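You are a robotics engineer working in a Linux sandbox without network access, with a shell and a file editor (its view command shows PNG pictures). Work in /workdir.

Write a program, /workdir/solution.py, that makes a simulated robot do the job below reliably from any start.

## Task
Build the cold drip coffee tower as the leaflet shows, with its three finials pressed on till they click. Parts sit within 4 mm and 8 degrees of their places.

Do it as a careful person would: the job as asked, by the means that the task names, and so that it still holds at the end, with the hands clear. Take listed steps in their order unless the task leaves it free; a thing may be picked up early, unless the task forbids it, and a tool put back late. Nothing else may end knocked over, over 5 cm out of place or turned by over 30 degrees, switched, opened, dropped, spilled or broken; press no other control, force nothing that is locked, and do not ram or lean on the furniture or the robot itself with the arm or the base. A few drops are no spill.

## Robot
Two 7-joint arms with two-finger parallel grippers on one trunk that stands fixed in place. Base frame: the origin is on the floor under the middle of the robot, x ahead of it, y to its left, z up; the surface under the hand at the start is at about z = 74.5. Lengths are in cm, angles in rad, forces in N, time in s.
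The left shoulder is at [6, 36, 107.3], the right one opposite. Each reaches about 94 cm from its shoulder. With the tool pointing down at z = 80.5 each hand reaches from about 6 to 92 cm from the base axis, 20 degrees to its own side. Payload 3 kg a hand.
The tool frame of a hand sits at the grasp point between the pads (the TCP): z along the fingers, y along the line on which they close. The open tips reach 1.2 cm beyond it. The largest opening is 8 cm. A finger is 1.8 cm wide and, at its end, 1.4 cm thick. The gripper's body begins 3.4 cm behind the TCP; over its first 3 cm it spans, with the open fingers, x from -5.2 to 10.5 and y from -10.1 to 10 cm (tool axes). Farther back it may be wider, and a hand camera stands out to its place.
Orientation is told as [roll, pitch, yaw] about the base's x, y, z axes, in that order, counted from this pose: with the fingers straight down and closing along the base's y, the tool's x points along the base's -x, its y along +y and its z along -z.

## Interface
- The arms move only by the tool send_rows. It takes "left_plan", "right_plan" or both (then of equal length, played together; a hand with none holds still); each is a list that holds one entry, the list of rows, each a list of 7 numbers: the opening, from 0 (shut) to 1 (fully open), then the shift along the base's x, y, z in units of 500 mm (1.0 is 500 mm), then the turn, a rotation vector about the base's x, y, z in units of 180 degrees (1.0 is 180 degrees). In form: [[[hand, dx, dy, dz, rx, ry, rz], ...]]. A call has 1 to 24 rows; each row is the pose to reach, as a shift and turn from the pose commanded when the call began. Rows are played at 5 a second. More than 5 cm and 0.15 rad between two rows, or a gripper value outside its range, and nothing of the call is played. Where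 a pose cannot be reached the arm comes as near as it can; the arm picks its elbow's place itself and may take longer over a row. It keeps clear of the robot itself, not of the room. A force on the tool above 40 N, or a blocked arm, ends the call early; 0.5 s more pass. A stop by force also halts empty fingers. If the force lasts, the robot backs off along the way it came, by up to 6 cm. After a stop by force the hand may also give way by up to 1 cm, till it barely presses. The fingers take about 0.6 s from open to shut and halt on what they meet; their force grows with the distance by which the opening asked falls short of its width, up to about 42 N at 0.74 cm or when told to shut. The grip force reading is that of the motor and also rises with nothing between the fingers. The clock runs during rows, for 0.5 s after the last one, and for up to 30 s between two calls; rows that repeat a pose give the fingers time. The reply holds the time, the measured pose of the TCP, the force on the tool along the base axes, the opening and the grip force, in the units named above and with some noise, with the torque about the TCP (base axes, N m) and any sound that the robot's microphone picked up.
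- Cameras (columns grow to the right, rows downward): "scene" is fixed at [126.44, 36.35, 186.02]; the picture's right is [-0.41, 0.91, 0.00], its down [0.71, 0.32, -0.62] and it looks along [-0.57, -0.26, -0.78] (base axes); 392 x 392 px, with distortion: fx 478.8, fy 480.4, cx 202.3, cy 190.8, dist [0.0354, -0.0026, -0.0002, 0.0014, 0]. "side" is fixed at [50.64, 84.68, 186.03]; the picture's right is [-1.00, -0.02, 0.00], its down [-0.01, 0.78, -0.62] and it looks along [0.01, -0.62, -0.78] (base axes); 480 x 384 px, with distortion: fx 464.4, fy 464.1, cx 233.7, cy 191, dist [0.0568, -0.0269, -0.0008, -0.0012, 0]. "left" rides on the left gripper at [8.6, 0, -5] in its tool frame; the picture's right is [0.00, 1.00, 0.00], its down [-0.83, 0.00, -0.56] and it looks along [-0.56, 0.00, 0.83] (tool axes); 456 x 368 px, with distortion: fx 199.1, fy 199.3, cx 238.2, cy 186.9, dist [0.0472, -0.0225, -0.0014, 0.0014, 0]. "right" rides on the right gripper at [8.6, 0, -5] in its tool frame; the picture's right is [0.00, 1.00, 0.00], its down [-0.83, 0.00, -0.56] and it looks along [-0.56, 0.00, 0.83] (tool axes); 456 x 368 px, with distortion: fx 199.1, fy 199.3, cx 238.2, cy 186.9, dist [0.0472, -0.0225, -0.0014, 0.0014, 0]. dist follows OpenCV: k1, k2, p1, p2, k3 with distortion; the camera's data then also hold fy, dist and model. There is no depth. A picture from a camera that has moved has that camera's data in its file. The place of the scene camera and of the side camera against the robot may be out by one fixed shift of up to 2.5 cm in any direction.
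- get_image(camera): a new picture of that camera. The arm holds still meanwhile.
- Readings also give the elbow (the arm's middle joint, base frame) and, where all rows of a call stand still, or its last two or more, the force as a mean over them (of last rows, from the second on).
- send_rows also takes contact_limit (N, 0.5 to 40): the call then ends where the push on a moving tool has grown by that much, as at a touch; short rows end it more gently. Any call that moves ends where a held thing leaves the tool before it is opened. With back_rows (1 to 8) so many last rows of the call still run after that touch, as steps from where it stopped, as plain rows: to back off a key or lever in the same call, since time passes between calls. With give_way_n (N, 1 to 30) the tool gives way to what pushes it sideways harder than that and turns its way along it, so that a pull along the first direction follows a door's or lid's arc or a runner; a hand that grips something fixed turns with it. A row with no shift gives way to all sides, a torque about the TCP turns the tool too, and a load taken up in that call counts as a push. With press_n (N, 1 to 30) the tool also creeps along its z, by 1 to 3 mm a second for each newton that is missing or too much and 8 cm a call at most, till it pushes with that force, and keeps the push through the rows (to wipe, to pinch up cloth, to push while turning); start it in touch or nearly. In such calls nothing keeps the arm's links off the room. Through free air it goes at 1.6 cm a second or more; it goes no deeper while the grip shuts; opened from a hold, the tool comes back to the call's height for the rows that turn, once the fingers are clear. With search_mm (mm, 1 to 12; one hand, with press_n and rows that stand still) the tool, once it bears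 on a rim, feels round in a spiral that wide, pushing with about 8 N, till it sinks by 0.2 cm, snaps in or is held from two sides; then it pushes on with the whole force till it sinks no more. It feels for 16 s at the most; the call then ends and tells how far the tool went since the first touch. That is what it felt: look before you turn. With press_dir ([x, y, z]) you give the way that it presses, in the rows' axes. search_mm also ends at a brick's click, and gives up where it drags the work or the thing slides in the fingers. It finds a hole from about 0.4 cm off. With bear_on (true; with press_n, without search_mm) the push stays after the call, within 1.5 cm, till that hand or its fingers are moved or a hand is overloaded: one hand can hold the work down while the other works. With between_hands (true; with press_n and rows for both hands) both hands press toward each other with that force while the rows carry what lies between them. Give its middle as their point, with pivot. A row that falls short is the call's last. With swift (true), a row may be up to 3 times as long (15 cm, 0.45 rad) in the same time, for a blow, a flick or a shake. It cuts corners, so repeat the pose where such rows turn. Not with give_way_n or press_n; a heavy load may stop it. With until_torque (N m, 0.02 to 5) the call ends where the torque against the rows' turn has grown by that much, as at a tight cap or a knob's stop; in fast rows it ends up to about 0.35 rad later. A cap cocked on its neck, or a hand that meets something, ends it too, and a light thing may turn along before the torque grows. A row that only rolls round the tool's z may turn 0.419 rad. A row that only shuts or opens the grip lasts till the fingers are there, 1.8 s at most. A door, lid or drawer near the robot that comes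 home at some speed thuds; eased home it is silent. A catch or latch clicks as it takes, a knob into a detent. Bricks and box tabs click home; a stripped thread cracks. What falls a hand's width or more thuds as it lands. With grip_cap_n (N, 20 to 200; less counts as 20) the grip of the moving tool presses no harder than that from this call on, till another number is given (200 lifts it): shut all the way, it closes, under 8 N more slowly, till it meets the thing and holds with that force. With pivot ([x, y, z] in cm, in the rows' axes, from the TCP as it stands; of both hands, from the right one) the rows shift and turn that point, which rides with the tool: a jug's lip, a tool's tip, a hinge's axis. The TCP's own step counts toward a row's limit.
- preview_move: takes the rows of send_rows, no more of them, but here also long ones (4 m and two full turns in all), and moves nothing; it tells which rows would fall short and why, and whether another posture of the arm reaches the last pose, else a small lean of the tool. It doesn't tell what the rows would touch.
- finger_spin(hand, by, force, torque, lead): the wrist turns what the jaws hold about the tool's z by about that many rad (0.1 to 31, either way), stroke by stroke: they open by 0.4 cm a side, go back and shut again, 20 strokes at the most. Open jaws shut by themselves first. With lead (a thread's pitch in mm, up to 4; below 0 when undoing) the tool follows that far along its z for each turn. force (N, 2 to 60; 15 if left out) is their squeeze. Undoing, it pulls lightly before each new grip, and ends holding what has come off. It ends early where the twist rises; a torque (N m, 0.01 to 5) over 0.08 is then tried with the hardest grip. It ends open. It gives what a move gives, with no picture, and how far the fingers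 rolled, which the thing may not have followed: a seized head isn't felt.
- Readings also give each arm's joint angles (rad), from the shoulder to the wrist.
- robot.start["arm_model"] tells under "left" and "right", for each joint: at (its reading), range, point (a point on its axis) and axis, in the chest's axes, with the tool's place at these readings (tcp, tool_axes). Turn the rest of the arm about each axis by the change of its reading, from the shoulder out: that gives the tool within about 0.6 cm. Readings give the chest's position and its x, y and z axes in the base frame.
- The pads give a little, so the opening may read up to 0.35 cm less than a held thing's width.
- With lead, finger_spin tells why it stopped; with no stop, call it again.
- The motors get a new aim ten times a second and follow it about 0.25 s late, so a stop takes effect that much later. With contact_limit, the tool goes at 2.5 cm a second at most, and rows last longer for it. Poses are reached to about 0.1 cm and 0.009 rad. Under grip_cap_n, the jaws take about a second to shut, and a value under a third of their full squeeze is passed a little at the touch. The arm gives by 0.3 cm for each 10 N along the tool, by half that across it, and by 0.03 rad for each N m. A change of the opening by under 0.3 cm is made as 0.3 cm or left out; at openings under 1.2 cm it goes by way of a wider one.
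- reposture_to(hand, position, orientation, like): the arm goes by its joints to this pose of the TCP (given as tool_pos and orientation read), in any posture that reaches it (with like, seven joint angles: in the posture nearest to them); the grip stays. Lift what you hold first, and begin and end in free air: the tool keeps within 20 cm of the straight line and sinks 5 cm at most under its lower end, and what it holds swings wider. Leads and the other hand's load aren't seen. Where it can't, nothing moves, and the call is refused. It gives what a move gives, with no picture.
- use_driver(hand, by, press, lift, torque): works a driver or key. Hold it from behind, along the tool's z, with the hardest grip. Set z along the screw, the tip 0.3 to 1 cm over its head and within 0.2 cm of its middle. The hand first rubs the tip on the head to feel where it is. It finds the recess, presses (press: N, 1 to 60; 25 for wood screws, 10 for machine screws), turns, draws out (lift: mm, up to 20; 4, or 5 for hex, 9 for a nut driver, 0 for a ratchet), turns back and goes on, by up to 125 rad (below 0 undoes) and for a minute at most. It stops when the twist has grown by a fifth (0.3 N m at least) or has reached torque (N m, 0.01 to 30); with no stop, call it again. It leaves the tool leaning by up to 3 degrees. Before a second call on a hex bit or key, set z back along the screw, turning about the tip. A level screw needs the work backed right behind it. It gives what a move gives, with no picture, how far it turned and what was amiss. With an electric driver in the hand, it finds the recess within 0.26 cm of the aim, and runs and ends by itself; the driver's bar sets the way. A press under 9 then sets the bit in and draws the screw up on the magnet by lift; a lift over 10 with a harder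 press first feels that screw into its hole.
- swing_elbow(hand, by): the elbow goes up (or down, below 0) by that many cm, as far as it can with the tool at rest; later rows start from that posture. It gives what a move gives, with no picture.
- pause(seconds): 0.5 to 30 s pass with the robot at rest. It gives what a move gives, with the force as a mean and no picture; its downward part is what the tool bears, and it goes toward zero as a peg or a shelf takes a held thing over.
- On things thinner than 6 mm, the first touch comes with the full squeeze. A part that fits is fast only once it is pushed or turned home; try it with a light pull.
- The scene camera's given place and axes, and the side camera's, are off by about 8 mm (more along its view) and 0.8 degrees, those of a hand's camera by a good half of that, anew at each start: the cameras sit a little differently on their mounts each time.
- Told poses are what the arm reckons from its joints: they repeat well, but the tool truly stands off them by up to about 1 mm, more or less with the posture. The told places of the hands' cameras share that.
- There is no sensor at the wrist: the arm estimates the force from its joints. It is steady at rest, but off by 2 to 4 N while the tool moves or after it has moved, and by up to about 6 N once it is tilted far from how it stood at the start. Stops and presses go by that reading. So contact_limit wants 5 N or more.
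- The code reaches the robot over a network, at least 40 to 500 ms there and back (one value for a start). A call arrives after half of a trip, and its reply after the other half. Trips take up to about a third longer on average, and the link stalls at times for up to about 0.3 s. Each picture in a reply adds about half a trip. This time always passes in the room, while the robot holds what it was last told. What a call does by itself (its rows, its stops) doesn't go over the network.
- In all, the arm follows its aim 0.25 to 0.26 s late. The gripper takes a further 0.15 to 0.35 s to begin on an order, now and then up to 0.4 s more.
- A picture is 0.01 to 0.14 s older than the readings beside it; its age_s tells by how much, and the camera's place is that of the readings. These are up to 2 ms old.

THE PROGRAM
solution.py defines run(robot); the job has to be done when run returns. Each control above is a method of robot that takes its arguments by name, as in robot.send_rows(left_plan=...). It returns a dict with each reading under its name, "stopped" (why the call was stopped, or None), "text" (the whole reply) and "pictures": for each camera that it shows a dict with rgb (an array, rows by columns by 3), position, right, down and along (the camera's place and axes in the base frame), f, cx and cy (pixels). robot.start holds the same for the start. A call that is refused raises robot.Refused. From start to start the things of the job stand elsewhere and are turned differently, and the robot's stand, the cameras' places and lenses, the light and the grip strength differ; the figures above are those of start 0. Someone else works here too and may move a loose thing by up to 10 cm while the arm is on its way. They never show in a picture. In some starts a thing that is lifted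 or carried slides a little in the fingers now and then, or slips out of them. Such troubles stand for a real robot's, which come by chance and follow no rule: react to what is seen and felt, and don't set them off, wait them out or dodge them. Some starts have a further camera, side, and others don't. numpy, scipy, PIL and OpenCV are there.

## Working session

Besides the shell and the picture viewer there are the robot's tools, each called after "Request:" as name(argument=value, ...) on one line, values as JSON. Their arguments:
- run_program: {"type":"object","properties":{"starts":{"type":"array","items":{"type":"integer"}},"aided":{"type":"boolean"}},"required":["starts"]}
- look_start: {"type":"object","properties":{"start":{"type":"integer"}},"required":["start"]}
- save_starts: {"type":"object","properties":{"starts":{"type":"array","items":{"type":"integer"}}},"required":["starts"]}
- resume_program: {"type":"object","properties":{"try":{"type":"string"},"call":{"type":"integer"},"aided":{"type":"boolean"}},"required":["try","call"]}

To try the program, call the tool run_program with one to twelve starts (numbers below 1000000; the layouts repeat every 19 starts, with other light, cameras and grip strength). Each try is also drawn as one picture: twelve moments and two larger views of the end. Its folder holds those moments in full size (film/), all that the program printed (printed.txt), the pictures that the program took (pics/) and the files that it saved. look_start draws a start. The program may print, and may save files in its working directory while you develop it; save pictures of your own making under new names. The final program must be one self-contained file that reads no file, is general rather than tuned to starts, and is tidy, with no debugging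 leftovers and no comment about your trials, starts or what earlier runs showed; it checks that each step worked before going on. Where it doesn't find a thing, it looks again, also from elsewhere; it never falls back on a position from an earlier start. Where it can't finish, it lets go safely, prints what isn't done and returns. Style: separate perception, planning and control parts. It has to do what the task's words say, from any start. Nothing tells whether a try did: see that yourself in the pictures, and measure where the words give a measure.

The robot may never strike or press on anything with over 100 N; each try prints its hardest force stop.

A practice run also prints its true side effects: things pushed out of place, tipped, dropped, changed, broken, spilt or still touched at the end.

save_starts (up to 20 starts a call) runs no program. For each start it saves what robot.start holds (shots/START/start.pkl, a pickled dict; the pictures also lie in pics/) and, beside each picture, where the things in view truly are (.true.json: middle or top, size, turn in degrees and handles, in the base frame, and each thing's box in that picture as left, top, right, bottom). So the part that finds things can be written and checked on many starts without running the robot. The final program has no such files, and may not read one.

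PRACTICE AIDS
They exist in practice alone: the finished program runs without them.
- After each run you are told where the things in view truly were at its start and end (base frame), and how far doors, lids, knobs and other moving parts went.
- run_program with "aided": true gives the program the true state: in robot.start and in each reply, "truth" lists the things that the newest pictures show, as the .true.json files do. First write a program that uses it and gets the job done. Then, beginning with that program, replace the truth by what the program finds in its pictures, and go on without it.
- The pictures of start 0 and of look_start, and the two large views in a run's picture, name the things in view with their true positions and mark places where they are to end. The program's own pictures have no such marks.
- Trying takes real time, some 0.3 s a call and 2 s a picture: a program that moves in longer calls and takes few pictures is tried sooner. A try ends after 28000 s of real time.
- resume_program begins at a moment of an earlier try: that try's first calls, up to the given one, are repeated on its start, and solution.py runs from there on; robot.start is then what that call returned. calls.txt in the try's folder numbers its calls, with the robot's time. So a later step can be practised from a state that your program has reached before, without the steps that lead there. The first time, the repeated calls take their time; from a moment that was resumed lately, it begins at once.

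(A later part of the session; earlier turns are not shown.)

```bash
cd /workdir && ls && wc -l src/*.py
```

```text
__pycache__
ba.py
cache
cam.py
dev.py
devtail.py
ed.py
explib.py
geo.py
lay.py
lg.sh
main.py
mk.py
mounts.pkl
o1.txt
o2.txt
ph.py
pics
prof.py
rp.py
runs
sheet.py
shots
show.py
solution.py
src
src_old
start0
t1.py
t10.py
t11.py
t12.py
t13.py
t14.py
t15.py
t16.py
t17.py
t18.py
t19.py
t2.py
t20.py
t21.py
t22.py
t23.py
t24.py
t25.py
t3.py
t4.py
t5.py
t6.py
t7.py
t8.py
t9.py
u1.py
u2.py
u3.py
u4.py
u5.py
u6.py
up.py
v
    94 src/a_head.py
   276 src/b_kit.py
   155 src/c_cam.py
   150 src/d_fit.py
   111 src/e_col.py
   351 src/f_find.py
   126 src/g_track.py
    95 src/h_kin.py
   155 src/i_clear.py
   208 src/j_plan.py
   109 src/k_arm.py
   522 src/l_build.py
  2352 total
```

```bash
cd /workdir && cat src/j_plan.py
```

```text
# ---- Grips and moves -----------------------------------------------------------------

LIFT = 4.0  # how far a part is raised straight up from where it was
DECK_SPAN = 5.8  # from the hole in a deck's middle to its rim


def open_gap(kind):
    """The opening with which the hand comes to a part and leaves it."""
    return 7.2 if kind is DECK else min(8.0, kind.grips[0][1] + 2.0)


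def grip_width(kind):
    return DECK_SPAN if kind is DECK else kind.grips[0][1]


@functools.lru_cache(maxsize=None)
def grips_of(kind):
    """The ways to hold a part, as poses of the tool in the part's frame, and their costs."""
    if kind is DECK:
        grips = [make_pose(4.85 * heading(np.pi / 3) + height * UP, tool_axes(np.pi / 3 + quarter))
                 for height in (0.65, 1.35) for quarter in (-np.pi / 2, np.pi / 2)]
        return np.array(grips), np.array([0, 0, 1, 1.0])
    grips, costs = [], []
    for (rank, (height, width)), slant, back in itertools.product(enumerate(kind.grips), range(-165, 181, 15), (0, 0.45, 0.7)):
        axes = tool_axes(0, np.radians(slant))
        grip = make_pose(height * UP - back * axes[:, 2], axes)
        hand = np.concatenate([HAND_BODY, finger_spheres(width + 0.3), finger_spheres(open_gap(kind))])
        skin = to_local(grip, kind.skin)
        on_palm = (np.abs(skin[:, 0]) < 2.2) & (skin[:, 2] < -3.15)
        if (kind.distance(to_world(grip, hand[:, :3])) - hand[:, 3]).min() > -0.12 and not on_palm.any():
            grips.append(grip)
            costs.append(0.3 * rank + 0.8 * back + 0.3 * (slant != 0))
    return np.array(grips), np.array(costs)


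def spins_of(kind, pose):
    """The poses in which a part takes up the same space as in this one."""
    if kind.keyed:
        return pose @ spun(np.arange(3) * 2 * np.pi / 3)
    level = np.arctan2(pose[2, 1], pose[2, 0]) if abs(pose[2, 2]) < 0.999 else -np.arctan2(pose[1, 0], pose[0, 0])
    return pose @ spun(level + np.arange(24) * np.pi / 12)


def rate_grips(kind, grips, pose, things, table_z, chains, slack):
    """The tool's pose for each grip and spin of a part, and its cost for each arm.

    The hand's model is generous; it may reach into things by the slack.
    """
    tools = spins_of(kind, pose) @ grips[:, None]
    flat, hand = tools.reshape(-1, 4, 4), hand_spheres(open_gap(kind))
    lean = angle_between(flat[:, :3, 2], -UP)
    chosen = np.flatnonzero(lean < 1.65)
    chosen = chosen[hand_gaps(flat[chosen], hand, [], table_z)[:, 0] > -slack]
    gaps = FAR
    for shift in (0 * UP, LIFT * UP, -LIFT * flat[:, :3, 2]):
        gaps = np.minimum(gaps, hand_gaps(shifted(flat, shift)[chosen], hand, things, table_z))
        chosen, gaps = chosen[gaps.min(1) > -slack], gaps[gaps.min(1) > -slack]
    plain = 0.8 * lean[chosen] + 0.6 * lean[chosen] ** 2 + (1.5 * np.exp(-gaps / 0.4) + 0.5 * np.exp(-gaps)).sum(1)
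    costs = np.full((len(chains), len(flat)), np.inf)
    for row, chain in zip(costs, chains):
        row[chosen] = plain + posture_costs(chain, flat[chosen], things, table_z)
    return tools, costs.reshape(len(chains), *tools.shape[:2])


def retreat_of(kind, grip):
    """How far the hand has to draw back from a grip till the fingertips are well clear of the part."""
    return 3.2 - min(to_local(grip, kind.skin)[:, 2].min(), 0)


def drawn_back(tool, distance):
    return shifted(tool, -distance * tool[:3, 2])


@dataclass
class Move:
    """One pick and place."""
    cost: float = np.inf
    arm: int = 0
    take: np.ndarray = None  # the tool's pose at the pick
    goal: np.ndarray = None  # the part's pose at the end
    seat: Seat = None  # None where the part is only put by
    as_ball: bool = False  # a finial taken like an upright one, however it lies


def cheapest(*moves):
    return min(moves, key=lambda move: move.cost)


def upright(part):
    return Part(part.kind, pose_from(part.kind, part.centre, UP))


class Planner:
    """Finds the moves that bring a part into the tower, among the things that stand round it."""

    FAIR_COST = 9.0

    def __init__(self, part, seats, tower, bench, chains, favour, slack, later=None):
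        """The favour is a cost for each arm. Later is what will stand there when the part goes in."""
        self.part, self.tower, self.bench, self.chains, self.slack = part, tower, bench, chains, slack
        self.things = bench.obstacles(part)
        self.later = later or self.things
        self.grips, self.grip_costs = grips_of(part.kind)
        self.favour = self.grip_costs[:, None] + np.asarray(favour)[:, None, None]
        self.tools, self.takes = self.rate(part.pose, self.things)
        self.takes = self.takes + self.favour
        self.puts = {seat: self.rate(tower.goal(seat), self.later)[1].min(2) for seat in seats}

    def rate(self, pose, things):
        return rate_grips(self.part.kind, self.grips, pose, things, self.bench.height, self.chains, self.slack)

    def move_to(self, goal, puts, seat=None):
        """The cheapest way to a goal, given what each grip costs there."""
        totals = self.takes + puts[..., None]
        arm, grip, spin = np.unravel_index(np.argmin(totals), totals.shape)
        return Move(totals[arm, grip, spin], arm, self.tools[grip, spin], goal, seat)

    def direct(self):
        moves = [self.move_to(self.tower.goal(seat), puts, seat) for seat, puts in self.puts.items()]
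        return cheapest(Move(), *moves)

    def onward_cost(self, pose):
        """What it will cost to bring the part into the tower from a pose."""
        takes = self.rate(pose, self.later)[1].min(2) + self.grip_costs
        return min([(takes + puts).min() for puts in self.puts.values()], default=0)

    def free_spots(self, count):
        """Bare places within easy reach, with room for the hand, not far from the part."""
        bare = self.bench.bare[self.tower.distance(self.bench.bare) > 20]
        room = np.full(len(bare), 14.0)
        for thing in self.bench.stands + self.bench.things(self.part):
            room = np.minimum(room, np.min([thing.distance(bare + UP * height) + spare
                                            for height, spare in ((1, 4), (6, 0), (12, 0))], 0))
        stretch = np.abs(np.hypot(bare[:, 0] - 6, np.abs(bare[:, 1]) - 36) - 47)
        values = room - 0.25 * np.maximum(stretch - 10, 0) - 0.07 * np.linalg.norm(bare - self.part.centre, axis=1)
        values[room < self.part.reach + 5] = -np.inf
        for _ in range(count):
            if len(bare) and np.isfinite(values.max()):
                spot = bare[np.argmax(values)]
                values[np.linalg.norm(bare - spot, axis=1) < 14] = -np.inf
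                yield spot

    def rest_poses(self, spot):
        """How the part may be let go at a spot: the pose, the pose it will settle in, and a cost."""
        kind, headings = self.part.kind, heading(np.arange(8) * np.pi / 4)
        choices = [] if kind in (GROUNDS_GLASS, FLASK) else [(UP, UP, 0)]
        if kind in (GROUNDS_GLASS, FLASK, FINIAL, SHORT_POST, LONG_POST):
            choices += [(level, level, 1) for level in headings]
        if kind is FINIAL:
            choices += [(unit(level - dip * UP), level, 2 + dip) for dip in (0.3, 1.2) for level in headings]
            choices += [(unit(UP + 0.3 * level), UP, 1.5) for level in headings]
        for axis, settled, cost in choices:
            yield *[pose_from(kind, spot + kind.rest_height(a) * UP, a) for a in (axis, settled)], cost

    def by_way_of_a_rest(self):
        """The move to a place from which the part goes in more easily; the cost includes going on from there."""
        best = Move()
        for spot in self.free_spots(4 * np.isfinite(self.takes).any()):
            for pose, settled, cost in self.rest_poses(spot):
                move = self.move_to(pose, self.rate(pose, self.things)[1].min(2))
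                if move.cost + cost < best.cost:
                    move.cost += cost + min(self.onward_cost(settled), 30)
                    best = cheapest(best, move)
                if best.cost < 1.3 * self.FAIR_COST:
                    return best
            if best.cost < 2 * self.FAIR_COST:
                break
        return best

    def as_ball(self):
        """A finial is round enough to be brought into the open by any grip, best along or across its axis."""
        tools, takes = self.rate(upright(self.part).pose, self.things)
        askew = np.sin(2 * angle_between(tools[..., :3, 1], self.part.axis)) ** 2
        shallow = (tools[..., :3, 3] - self.part.centre)[..., 2] > 0.85
        takes, moves = takes + self.favour + 2 * askew + 3 * shallow, [Move()]
        for spot in self.free_spots(3):
            goal = make_pose(spot)
            totals = takes + self.rate(goal, self.things)[1].min(2)[..., None] + self.FAIR_COST + 2
            arm, grip, spin = np.unravel_index(np.argmin(totals), totals.shape)
            moves.append(Move(totals[arm, grip, spin], arm, tools[grip, spin], goal, as_ball=True))
        return cheapest(*moves)

    def aside(self):
        """The best move that only puts the part by."""
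        move = self.by_way_of_a_rest()
        cramped = self.part.kind is FINIAL and self.takes.min() > 4
        return cheapest(move, self.as_ball()) if cramped else move

    def best(self):
        move = self.direct()
        return move if move.cost < self.FAIR_COST else cheapest(move, self.aside())


def placements(load, goal, tool, chain, things, table_z):
    """The tool poses that bring a held part to a goal, the best first."""
    tools, costs = rate_grips(load.kind, inverse(load.pose)[None], goal, things, table_z, [chain], 0.5)
    tools, costs = tools[0], costs[0, 0] + 0.1 * np.abs(twist_between(tool, tools[0]))
    return [tools[k] for k in np.argsort(costs) if np.isfinite(costs[k])]


def aligned(load, goal, tool):
    """The tool pose nearest to the given one that puts the held part at the goal."""
    axes = swing((tool @ load.pose)[:3, 2], goal[:3, 2]) @ (tool @ load.pose)[:3, :3]
    if load.kind.keyed:
        axes = max(spins_of(load.kind, goal)[:, :3, :3], key=lambda other: np.trace(other.T @ axes))
    return make_pose(goal[:3, 3], axes) @ inverse(load.pose)
```

```bash
cd /workdir && cat src/l_build.py
```

```text
NOMINAL_TABLE = 74.5
TOUCH = 6.0  # the push at which a feeling move ends
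STRAY = 10.0  # how far someone else may move a thing
SURVEY_HEIGHT = 33.5
SURVEY_POSES = [(58, 10, 0, 10), (36, 10, 0, 5), (36, 42, 0, 5), (58, 45, 0, 10), (62, 55, -80, 0), (70, 32, -150, 0),
                (45, 50, -70, 10), (45, 8, 60, 5), (66, 12, 50, 15)]  # x, y, yaw and pitch of the left hand


class Builder:
    """Takes the leaflet's steps one by one, and keeps track of where everything is."""

    def __init__(self, robot):
        self.robot = robot
        self.arms = [Arm(robot, "left"), Arm(robot, "right")]
        self.bench, self.tower, self.active = Bench(NOMINAL_TABLE), None, None
        self.missing = []  # parts that have gone, where they were last
        self.reachable = {}  # parts that the tower won't keep the hands from, and where they were then
        self.failures = 0  # in a row

    # ---- Getting about ---------------------------------------------------------------

    def travel(self, arm, end, then=None):
        """Goes to a pose by a clear path, such that the arm can go on straight to another."""
        arm.raise_elbow()
        hand = hand_spheres(arm.gap, arm.load)
        paths = routes(arm.chain, arm.joints, arm.pose, end, hand, self.bench.obstacles(), self.bench.height, then)
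        for path in itertools.islice(paths, 4):
            if arm.can_follow(path if then is None else np.r_[path, [then]]):
                arm.trail.append(np.r_[[arm.pose], path])
                stopped = arm.play(path)
                if stopped or not arm.is_at(end):
                    raise Mishap(f"the {arm.side} arm was held up: {stopped}")
                return True
        return False

    def rise(self, arm, height):
        """Takes the whole hand above a height, straight up or drawn back first."""
        hand = hand_spheres(arm.gap, arm.load)
        lack = -hand_gaps(arm.pose[None], hand, [], height)[0, 0]
        return lack < 0.5 or any(self.travel(arm, shifted(drawn_back(arm.pose, back), lack * UP)) for back in (0, 4, 9))

    @contextlib.contextmanager
    def wary_of(self, arm, *hazes):
        """Lifts the hand above spaces in which something may be, and keeps the hands out of them meanwhile."""
        hand = hand_spheres(arm.gap, arm.load)
        gaps = hand_gaps(arm.pose[None], hand, hazes, self.bench.height)[0, 1:]
        if gaps.min() < 0:
            self.rise(arm, max(space.pose[2, 3] for space, gap in zip(hazes, gaps) if gap < 0) + 1)
        self.bench.hazes = list(hazes)
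        try:
            yield
        finally:
            self.bench.hazes = []

    def retrace(self, arm):
        """Goes back along the last path, if that is still clear."""
        path = arm.trail.pop() if arm.trail else None
        if path is None or not arm.is_at(path[-1], 1.0):
            return False
        gaps = hand_gaps(path, hand_spheres(arm.gap, arm.load), self.bench.obstacles(), self.bench.height)
        return bool((gaps >= np.minimum(gaps[-1], 0.3)).all()) and not arm.play(path[::-1])

    def park(self, arm):
        pose = make_pose([33, 57 * arm.sign, self.bench.height + 37.5], TOOL_DOWN)
        while not arm.is_at(pose) and not self.travel(arm, pose):
            if not self.retrace(arm):
                if not self.rise(arm, self.bench.height + 44):
                    raise Mishap(f"the {arm.side} arm finds no way back")
                arm.reposture(shifted(pose, 10 * UP))
                arm.go(pose)
                break
        if np.abs(arm.joints - arm.chain.reach(pose[None])[0][0]).max() > 0.6:
            arm.reposture(pose)

    def use(self, arm):
        """Only one arm works at a time; the other waits at its side."""
        if self.active is not arm:
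            self.park(self.arms[arm is self.arms[0]])
            self.active = arm
        return arm

    def arm_for(self, point):
        return self.use(self.active if self.active and abs(point[1]) < 8 else self.arms[int(point[1] < 0)])

    # ---- Looking ---------------------------------------------------------------------

    def look_at(self, arm, targets, count, choices=(), earlier=(), others=True):
        """Pictures of some points from several sides. The choices are the tool's axes to prefer."""
        hand, views = hand_spheres(arm.gap, arm.load), []
        yaws = np.array([0, 1.2, -1.2, 2.2, -2.2]) + RANDOM.uniform(-0.4, 0.4) * bool(self.failures)
        choices = [*choices, *[tool_axes(yaw) for yaw in yaws if not arm.load]]

        def plan(axes):
            eyes = [view.eye for view in [*earlier, *views]]
            return viewpoints(arm.chain, axes, targets, hand, arm.load, self.bench, count - len(views), eyes)

        worths = [plan(axes)[1] * (1.4 if k == 0 else 1) for k, axes in enumerate(choices)] if others else [0]
        for k in np.argsort(worths)[::-1]:
            views += [arm.look() for tool in plan(choices[k])[0][::-1] if self.travel(arm, tool)]
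            if len(views) == count:
                break
        return views

    def look_round(self, arm, centre):
        """Pictures of the table round a place."""
        around = lattice(*[np.linspace(-13, 13, 5)] * 2, [0]).reshape(-1, 3)
        return self.look_at(arm, np.r_[centre[:2], self.bench.height + 3] + around, 4, [arm.pose[:3, :3]] * bool(arm.load))

    def sweep(self, arm, shift=0 * UP):
        """Pictures of the arm's half of the table from above."""
        views = []
        for x, y, yaw, pitch in SURVEY_POSES:
            pose = make_pose([x, y * arm.sign, self.bench.height + SURVEY_HEIGHT] + shift,
                             tool_axes(np.radians(yaw) * arm.sign, np.radians(pitch)))
            poses = shifted(pose, np.outer([0, 6, 12], UP))
            clear = hand_gaps(poses, hand_spheres(arm.WIDEST), self.bench.obstacles(), self.bench.height).min(1) > 2.5
            if clear.any() and self.travel(self.use(arm), poses[clear][0]):
                arm.set_gap(arm.WIDEST)
                views.append(arm.look())
        return views

    def survey(self):
        """Finds how the cameras sit, and what is on the table."""
        for arm in self.arms:
            arm.go(shifted(arm.pose, max(0, NOMINAL_TABLE + SURVEY_HEIGHT - arm.pose[2, 3]) * UP))
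        views, heights = [], []
        for arm in self.arms:
            own = self.sweep(arm)
            arm.mount, height = calibrate(own, NOMINAL_TABLE)
            views += own
            heights.append(height)
        self.bench = survey_bench(views, float(np.mean(heights)))

    def known(self, kind):
        return [part for part in self.bench.parts if part.kind is kind]

    def loose(self, kind=None):
        fixed = self.tower.parts() if self.tower else []
        return [part for part in self.bench.parts if kind in (None, part.kind) and part not in fixed]

    def lacking(self):
        return {kind: count - len(self.known(kind)) for kind, count in CONTENTS.items() if len(self.known(kind)) < count}

    def lose(self, part):
        if part in self.bench.parts:
            self.bench.parts.remove(part)
        self.missing.append(part)

    def note_gone(self, views, *but):
        """Takes note of the loose parts that these views no longer show."""
        gone = [part for part in self.loose() if part not in but and is_gone(part, views, self.bench)]
        for part in gone:
            self.lose(part)
        return gone

    def search_near(self, part):
        """Looks round the place where a part was last."""
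        views = self.look_round(self.arm_for(part.centre), part.centre)
        self.note_gone(views)
        low, high = part.centre[:2] - part.reach - 18, part.centre[:2] + part.reach + 18
        self.bench.parts += find_parts(self.lacking(), views, self.bench, self.bench.things(), low, high)

    def search_table(self):
        """Looks over the whole table for the parts that are lacking, from other places than before."""
        shift = np.r_[RANDOM.uniform(-5, 5, 2), 0]
        views = [view for arm in self.arms for view in self.sweep(arm, shift)]
        self.note_gone(views)
        low, high = self.bench.outline.min(0), self.bench.outline.max(0)
        self.bench.parts += find_parts(self.lacking(), views, self.bench, self.bench.things(), low, high)
        self.missing = []

    def catch_up(self):
        """Looks for the parts that have gone, before a hand comes near the table again."""
        while self.missing:
            with self.wary_of(self.active, *[haze(part.centre, 18, self.bench.height + 15) for part in self.missing]):
                part = self.missing[0]
                self.search_near(part)
                self.missing = [other for other in self.missing[1:] if other.kind in self.lacking()]
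                if part.kind in self.lacking():
                    self.search_table()

    def inspect(self, arm, part, choices=()):
        """Takes close pictures of a part, and corrects its pose."""
        with self.wary_of(arm, haze(part.centre, part.kind.radius + STRAY, part.skin(200)[:, 2].max() - 1)):
            views = self.look_at(arm, part.skin(), 2 if part.kind in (SHORT_POST, LONG_POST, DECK) else 3, choices)
        if len(views) < 2:
            raise Mishap(f"the {arm.side} hand gets no view of the {part.kind.name}")
        found = find_again(part, views, self.bench)
        if found is None:
            self.lose(part)
            raise Mishap(f"the {part.kind.name} is not where it was")
        part.pose, part.score = found.pose, found.score
        if self.note_gone(views, part):
            raise Mishap(f"the {self.missing[0].kind.name} has been moved")
        return views

    def confirm(self, part, views):
        """Checks that the newest view shows the part where the others did, and refines its pose."""
        things = self.bench.things(part)
        motion, share = fit_parts([part], views[-1:], things, spring([0.3, 0.3, 0.02], 0.01))
        drift = np.linalg.norm(to_world(motion, part.centre[None])[0] - part.centre)
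        if drift > 0.4 or share < 0.25 or is_gone(part, views[-1:], self.bench):
            raise Mishap(f"the {part.kind.name} has shifted")
        motion, _ = fit_parts([part], views, things, spring(0.2, 0.05), FINE)
        part.pose = levelled(Part(part.kind, motion @ part.pose), views, things).pose

    def follow_tower(self, arm, guides, views):
        """Corrects the tower's place from the views. If they don't show it there, finds it anew and says so."""
        if fit_tower(self.tower, guides, views, self.bench):
            return True
        foot = self.tower.foot.part
        top = max(part.pose[2, 3] + part.kind.height for part in self.tower.parts())
        with self.wary_of(arm, haze(foot.centre, BASE.radius + STRAY, top)):
            views = self.look_round(arm, foot.centre)
        if not (views and find_tower(self.tower, views, self.bench)):
            raise Mishap("the tower is not where it was")
        return False

    # ---- Picking and placing ---------------------------------------------------------

    def planner(self, part, seats, later=None, change=0.3, bench=None):
        """The change is the cost of taking the other arm."""
        favour = [0 if arm is self.active else change for arm in self.arms]
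        return Planner(part, seats, self.tower, bench or self.bench, [arm.chain for arm in self.arms], favour,
                       min(0.1 * self.failures, 0.3), later)

    def approach(self, arm, part, move, views):
        """Brings the open hand in front of a part, and adds a picture from there to the views.
        Tells whether the part is turned as the move supposes."""
        retreat = retreat_of(part.kind, inverse(part.pose) @ move.take)
        arm.set_gap(min(open_gap(part.kind), arm.opening * arm.WIDEST))
        if not self.travel(arm, drawn_back(move.take, retreat), move.take):
            raise Mishap(f"the {arm.side} arm finds no way to the {part.kind.name}")
        arm.set_gap(open_gap(part.kind))
        views.append(arm.look())
        before = Part(part.kind, part.pose)
        self.confirm(part, views)
        if part.kind is not FINIAL:
            move.take = part.pose @ inverse(before.pose) @ move.take
            return True
        part.pose = (find_again(part, views, self.bench) or part).pose
        move.take = shifted(move.take, part.centre - before.centre)
        return move.as_ball or angle_between(part.axis, before.axis) < 0.35

    def pick(self, arm, part, move, views):
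        kind, front = part.kind, drawn_back(move.take, retreat_of(part.kind, inverse(part.pose) @ move.take))
        try:
            if not arm.is_at(front, 0.15):
                arm.go(front)
            arm.go(move.take, 0.45, contact_limit=TOUCH + 1)
            if not arm.is_at(move.take, 0.3):
                raise Mishap(f"the fingers met something at the {kind.name}")
            views.append(arm.look())
            self.confirm(part, views)
            arm.set_gap(0)
            if abs(arm.gap - grip_width(kind) + 0.1) > 0.45 + 0.3 * move.as_ball:
                raise Mishap(f"the fingers closed to {arm.gap} cm on the {kind.name}")
        except Mishap:
            arm.set_gap(open_gap(kind))
            arm.go(front, 1.5)
            raise
        arm.load = squared_up(Part(kind, inverse(views[-1].tool) @ (upright(part) if move.as_ball else part).pose))
        self.bench.parts.remove(part)
        arm.go(shifted(arm.pose, LIFT * UP), 1.0)

    def carry(self, arm, goal, above, targets=None):
        """Brings the load over its goal, with pictures of the targets on the way. Gives the pictures."""
        views = []
        for tool in placements(arm.load, goal, arm.pose, arm.chain, self.bench.obstacles(), self.bench.height)[:8]:
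            if targets is not None and len(views) < 2:
                views += self.look_at(arm, targets, 2, [tool[:3, :3]], views, others=False)
            if self.travel(arm, shifted(tool, above * UP), tool):
                views.append(arm.look())
                arm.load = fit_load(arm.load, views[-1:], self.bench.things())
                return views
        raise Mishap(f"the {arm.side} arm finds no way to carry the {arm.load.kind.name}")

    def poise(self, arm, goal, above):
        """Brings the load to just above its goal. Gives a picture from there."""
        if arm.go(shifted(aligned(arm.load, goal, arm.pose), above * UP), 0.5, contact_limit=2 * TOUCH):
            arm.go(shifted(arm.pose, 2 * UP), 1.0)
            raise Mishap(f"the {arm.load.kind.name} met something on its way down")
        view = arm.look()
        arm.load = fit_load(arm.load, [view], self.bench.things())
        return view

    def lower(self, arm, goal, above):
        """Lets the poised load down on its goal till it bears. Gives how far above the goal it has stopped."""
        target = aligned(arm.load, goal, arm.pose)
        if not arm.is_at(shifted(target, above * UP), 0.03):
            arm.go(shifted(target, above * UP))
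        return self.sink(arm, target)

    def sink(self, arm, target):
        arm.go(shifted(arm.pose, (target[2, 3] - 0.6 - arm.pose[2, 3]) * UP), 0.22, contact_limit=TOUCH)
        return arm.pose[2, 3] - target[2, 3]

    def insert(self, arm, seat):
        """Sets the load into its seat, and feels for the way in if it bears on a rim."""
        for _ in range(3):
            views = self.carry(arm, self.tower.goal(seat), seat.entry + 2.5, guide_points(self.tower, seat))
            if not self.follow_tower(arm, seat.supports, views):
                continue
            views.append(self.poise(arm, self.tower.goal(seat), seat.entry + 0.7))
            if not self.follow_tower(arm, seat.supports, views):
                continue
            left = self.lower(arm, self.tower.goal(seat), seat.entry + 0.7)
            for _ in range(2):
                if left > 0.3:
                    target = shifted(arm.pose, -left * UP)
                    arm.stand(5, press_n=9, search_mm=4, press_dir=[0, 0, -1])
                    arm.go(shifted(arm.pose, 0.3 * UP))
                    left = self.sink(arm, target)
            if abs(left) <= 0.35:
                return
            arm.go(shifted(arm.pose, (seat.entry + 2.5 - left) * UP), 1.0)
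        raise Mishap(f"the {seat.kind.name} does not go in")

    def release(self, arm):
        """Opens the hand and draws it back. Gives the part where it was let go."""
        part, retreat = arm.held(), retreat_of(arm.load.kind, inverse(arm.load.pose))
        arm.load = None
        arm.set_gap(open_gap(part.kind))
        self.bench.parts.append(part)
        arm.go(drawn_back(arm.pose, retreat), 1.0)
        return part

    def check_seat(self, arm, part, seat):
        """Makes sure from pictures that a part that was let go sits in its seat."""
        views = [arm.look()]
        views += self.look_at(arm, part.skin(), 1, [arm.pose[:3, :3]], views)
        goal, things = self.tower.goal(seat), self.bench.things(part)
        start = Part(part.kind, shifted(part.pose, (goal[2, 3] - part.pose[2, 3]) * UP))
        motion, share = fit_parts([start], views, things, spring([0.2, 0.2, 0.1], 0.03))
        part.pose, part.score = motion @ start.pose, share
        ideal = Part(part.kind, goal)
        if share < 0.25 or np.linalg.norm(part.centre - ideal.centre) > 0.4 or angle_between(part.axis, UP) > 0.12:
            raise Mishap(f"the {part.kind.name} does not sit in its place")
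        part.pose = shifted(goal, (part.centre - ideal.centre) * [1, 1, 0])
        seat.part = part

    def put_by(self, arm, goal):
        """Sets the load down on the table."""
        self.carry(arm, goal, LIFT)
        self.poise(arm, goal, 1.2)
        self.lower(arm, goal, 1.2)
        return self.release(arm)

    def shift(self, part, seats, later=None):
        """Makes one move with a part: into a seat, or by. With what will stand there later, only by."""
        rough = self.planner(part, seats, later).direct()
        if np.isfinite(rough.cost):
            arm, choices = self.use(self.arms[rough.arm]), [swing(rough.take[:3, 2], -UP) @ rough.take[:3, :3]]
        else:
            arm, choices = self.arm_for(part.centre), []
        views, change = self.inspect(arm, part, choices), 0.3
        for _ in range(4):
            planner = self.planner(part, seats, later, change)
            move = planner.aside() if later else planner.best()
            if not np.isfinite(move.cost):
                raise Mishap(f"no grip was found for the {part.kind.name}")
            if self.arms[move.arm] is not arm:
                arm, change = self.use(self.arms[move.arm]), 10.0
                views = self.inspect(arm, part)
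            elif self.approach(arm, part, move, views):
                break
        else:
            raise Mishap(f"it is not plain how the {part.kind.name} lies")
        self.pick(arm, part, move, views)
        if move.seat:
            self.insert(arm, move.seat)
            self.check_seat(arm, self.release(arm), move.seat)
        else:
            self.put_by(arm, move.goal)

    def blocker_of(self, part):
        """A loose part that can be put by, where such parts are what keeps the hands from this one."""
        near = [other for other in self.loose() if other is not part and other.distance(part.skin()).min() < 12]
        cleared = replace(self.bench, parts=[other for other in self.bench.parts if other not in near])
        if np.isfinite(self.planner(part, []).takes).any() or not np.isfinite(self.planner(part, [], bench=cleared).takes).any():
            return None
        near.sort(key=lambda other: other.distance(part.skin()).min())
        return next((other for other in near if np.isfinite(self.planner(other, []).aside().cost)), None)

    def press(self, seat):
        """Presses a finial home with the shut fingertips."""
        top = seat.part.pose[:3, 3] + (FINIAL.height + 1.2) * UP
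        tools = make_pose(top, turn(np.outer(np.arange(12) * np.pi / 6, UP)) @ TOOL_DOWN)
        for arm in sorted(self.arms, key=lambda arm: arm is not self.active):
            self.use(arm).set_gap(0)
            costs = posture_costs(arm.chain, tools, self.bench.obstacles(), self.bench.height)
            costs += 0.2 * np.abs(twist_between(arm.pose, tools))
            if any(self.travel(arm, shifted(tool, 2.5 * UP), tool) for tool in tools[np.argsort(costs)[:4]]):
                break
        else:
            raise Mishap("the arms find no way to press a finial")
        snaps = arm.snaps
        arm.look()
        self.sink(arm, make_pose(top))
        arm.stand(10, press_n=30)
        for _ in range(6):
            if arm.snaps == snaps and arm.go(shifted(arm.pose, -0.15 * UP), 0.05):
                break
        arm.go(shifted(arm.pose, 4.5 * UP), 1.0)
        seat.pressed = arm.snaps > snaps
        if not seat.pressed:
            raise Mishap("a finial did not click")

    # ---- The job ---------------------------------------------------------------------

    def recover(self):
        """After a mishap, brings the hands into a state from which a step can begin anew."""
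        for arm in [arm for arm in self.arms if arm.load]:
            part, load, arm.load = arm.held(), arm.load, None
            arm.stand(4)
            if arm.gap < arm.EMPTY:
                arm.set_gap(min(grip_width(part.kind), 2.0))
                self.lose(part)
                continue
            arm.load = load
            planner = self.planner(part, [])
            for goal in (pose for spot in planner.free_spots(3) for pose, _, _ in planner.rest_poses(spot)):
                if placements(load, goal, arm.pose, arm.chain, self.bench.obstacles(), self.bench.height):
                    self.put_by(arm, goal)
                    break
            else:
                raise Mishap(f"no place was found to put down the {part.kind.name}")

    def persist(self, done, action, tries):
        """Repeats an action till its aim is reached."""
        for _ in range(tries):
            if done():
                break
            try:
                self.recover()
                self.catch_up()
                if self.failures > 1:
                    self.park(self.active)
                action()
                self.failures = 0
            except (Mishap, self.robot.Refused) as mishap:
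                print(f"Trying again: {mishap}")
                self.failures += 1
        return done()

    def find_base(self):
        if not self.known(BASE):
            return self.search_table()
        base = self.known(BASE)[0]
        self.inspect(self.arm_for(base.centre), base)
        self.tower = Tower(base)

    def crowding(self):
        """The loose parts near the base of which it isn't known whether they can be reached in their turn."""
        return [part for part in self.loose() if self.tower.distance(part.centre) < 22
                and np.linalg.norm(part.centre - self.reachable.get(part, np.inf)) > 1]

    def make_room(self):
        """Moves a part away from the base if the tower would later keep the hands from it."""
        for part in self.crowding()[:1]:
            steps = [step for step in self.tower.steps if not self.finished(step)]
            before = list(itertools.takewhile(lambda step: step[0].kind is not part.kind, steps))
            coming = [Part(seat.kind, self.tower.goal(seat)) for seat in itertools.chain(*before)]
            if coming and len(before) < len(steps):
                if part.kind is FINIAL:
                    self.inspect(self.arm_for(part.centre), part)
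                used = [other for step in before for other in self.loose(step[0].kind)]
                later, seats = self.bench.obstacles(part, *used) + coming, steps[len(before)]
                planner = self.planner(part, seats, later)
                if planner.onward_cost(part.pose) > planner.FAIR_COST + 2 and np.isfinite(planner.aside().cost):
                    self.shift(part, seats, later)
            self.reachable[part] = part.centre

    def advance(self, step):
        """Does the next thing towards finishing a step."""
        kind, free = step[0].kind, [seat for seat in step if not seat.part]
        unpressed = [seat for seat in step if seat.part and kind is FINIAL and not seat.pressed]
        here = self.active.pose[:3, 3]
        parts = sorted(self.loose(kind), key=lambda part: (round(part.axis[2]), np.linalg.norm(part.centre - here)))
        if unpressed:
            self.press(unpressed[0])
        elif parts:
            part = parts[self.failures // 2 % len(parts)]
            blocker = self.blocker_of(part) if self.failures else None
            self.shift(*((blocker, []) if blocker else (part, free)))
        else:
            self.search_table()

    @staticmethod
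    def finished(step):
        return all(seat.part and (seat.pressed or seat.kind is not FINIAL) for seat in step)

    def build(self):
        self.survey()
        self.persist(lambda: not self.lacking(), self.search_table, 1)
        if not self.persist(lambda: self.tower, self.find_base, 5):
            return
        for step in self.tower.steps:
            self.persist(lambda: not self.crowding(), self.make_room, len(self.crowding()) + 4)
            if not self.persist(lambda: self.finished(step), lambda: self.advance(step), 6 + 4 * len(step)):
                return

    def leave(self):
        """Puts down what is still held, takes the hands away and tells what isn't done."""
        self.missing = []
        self.persist(lambda: not any(arm.load for arm in self.arms), lambda: None, 3)
        for arm in sorted(self.arms, key=lambda arm: arm is not self.active):
            try:
                self.park(arm)
            except (Mishap, self.robot.Refused) as mishap:
                print(f"The {arm.side} arm stays where it is: {mishap}")
        undone = [step[0].kind.name for step in self.tower.steps if not self.finished(step)] if self.tower else ["all"]
        print(f"Not done: {', '.join(undone)}." if undone else "The tower is built.")


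def run(robot):
    builder = Builder(robot)
    try:
        builder.build()
    except (Mishap, robot.Refused) as mishap:
        print(f"Giving up: {mishap}")
    builder.leave()
```

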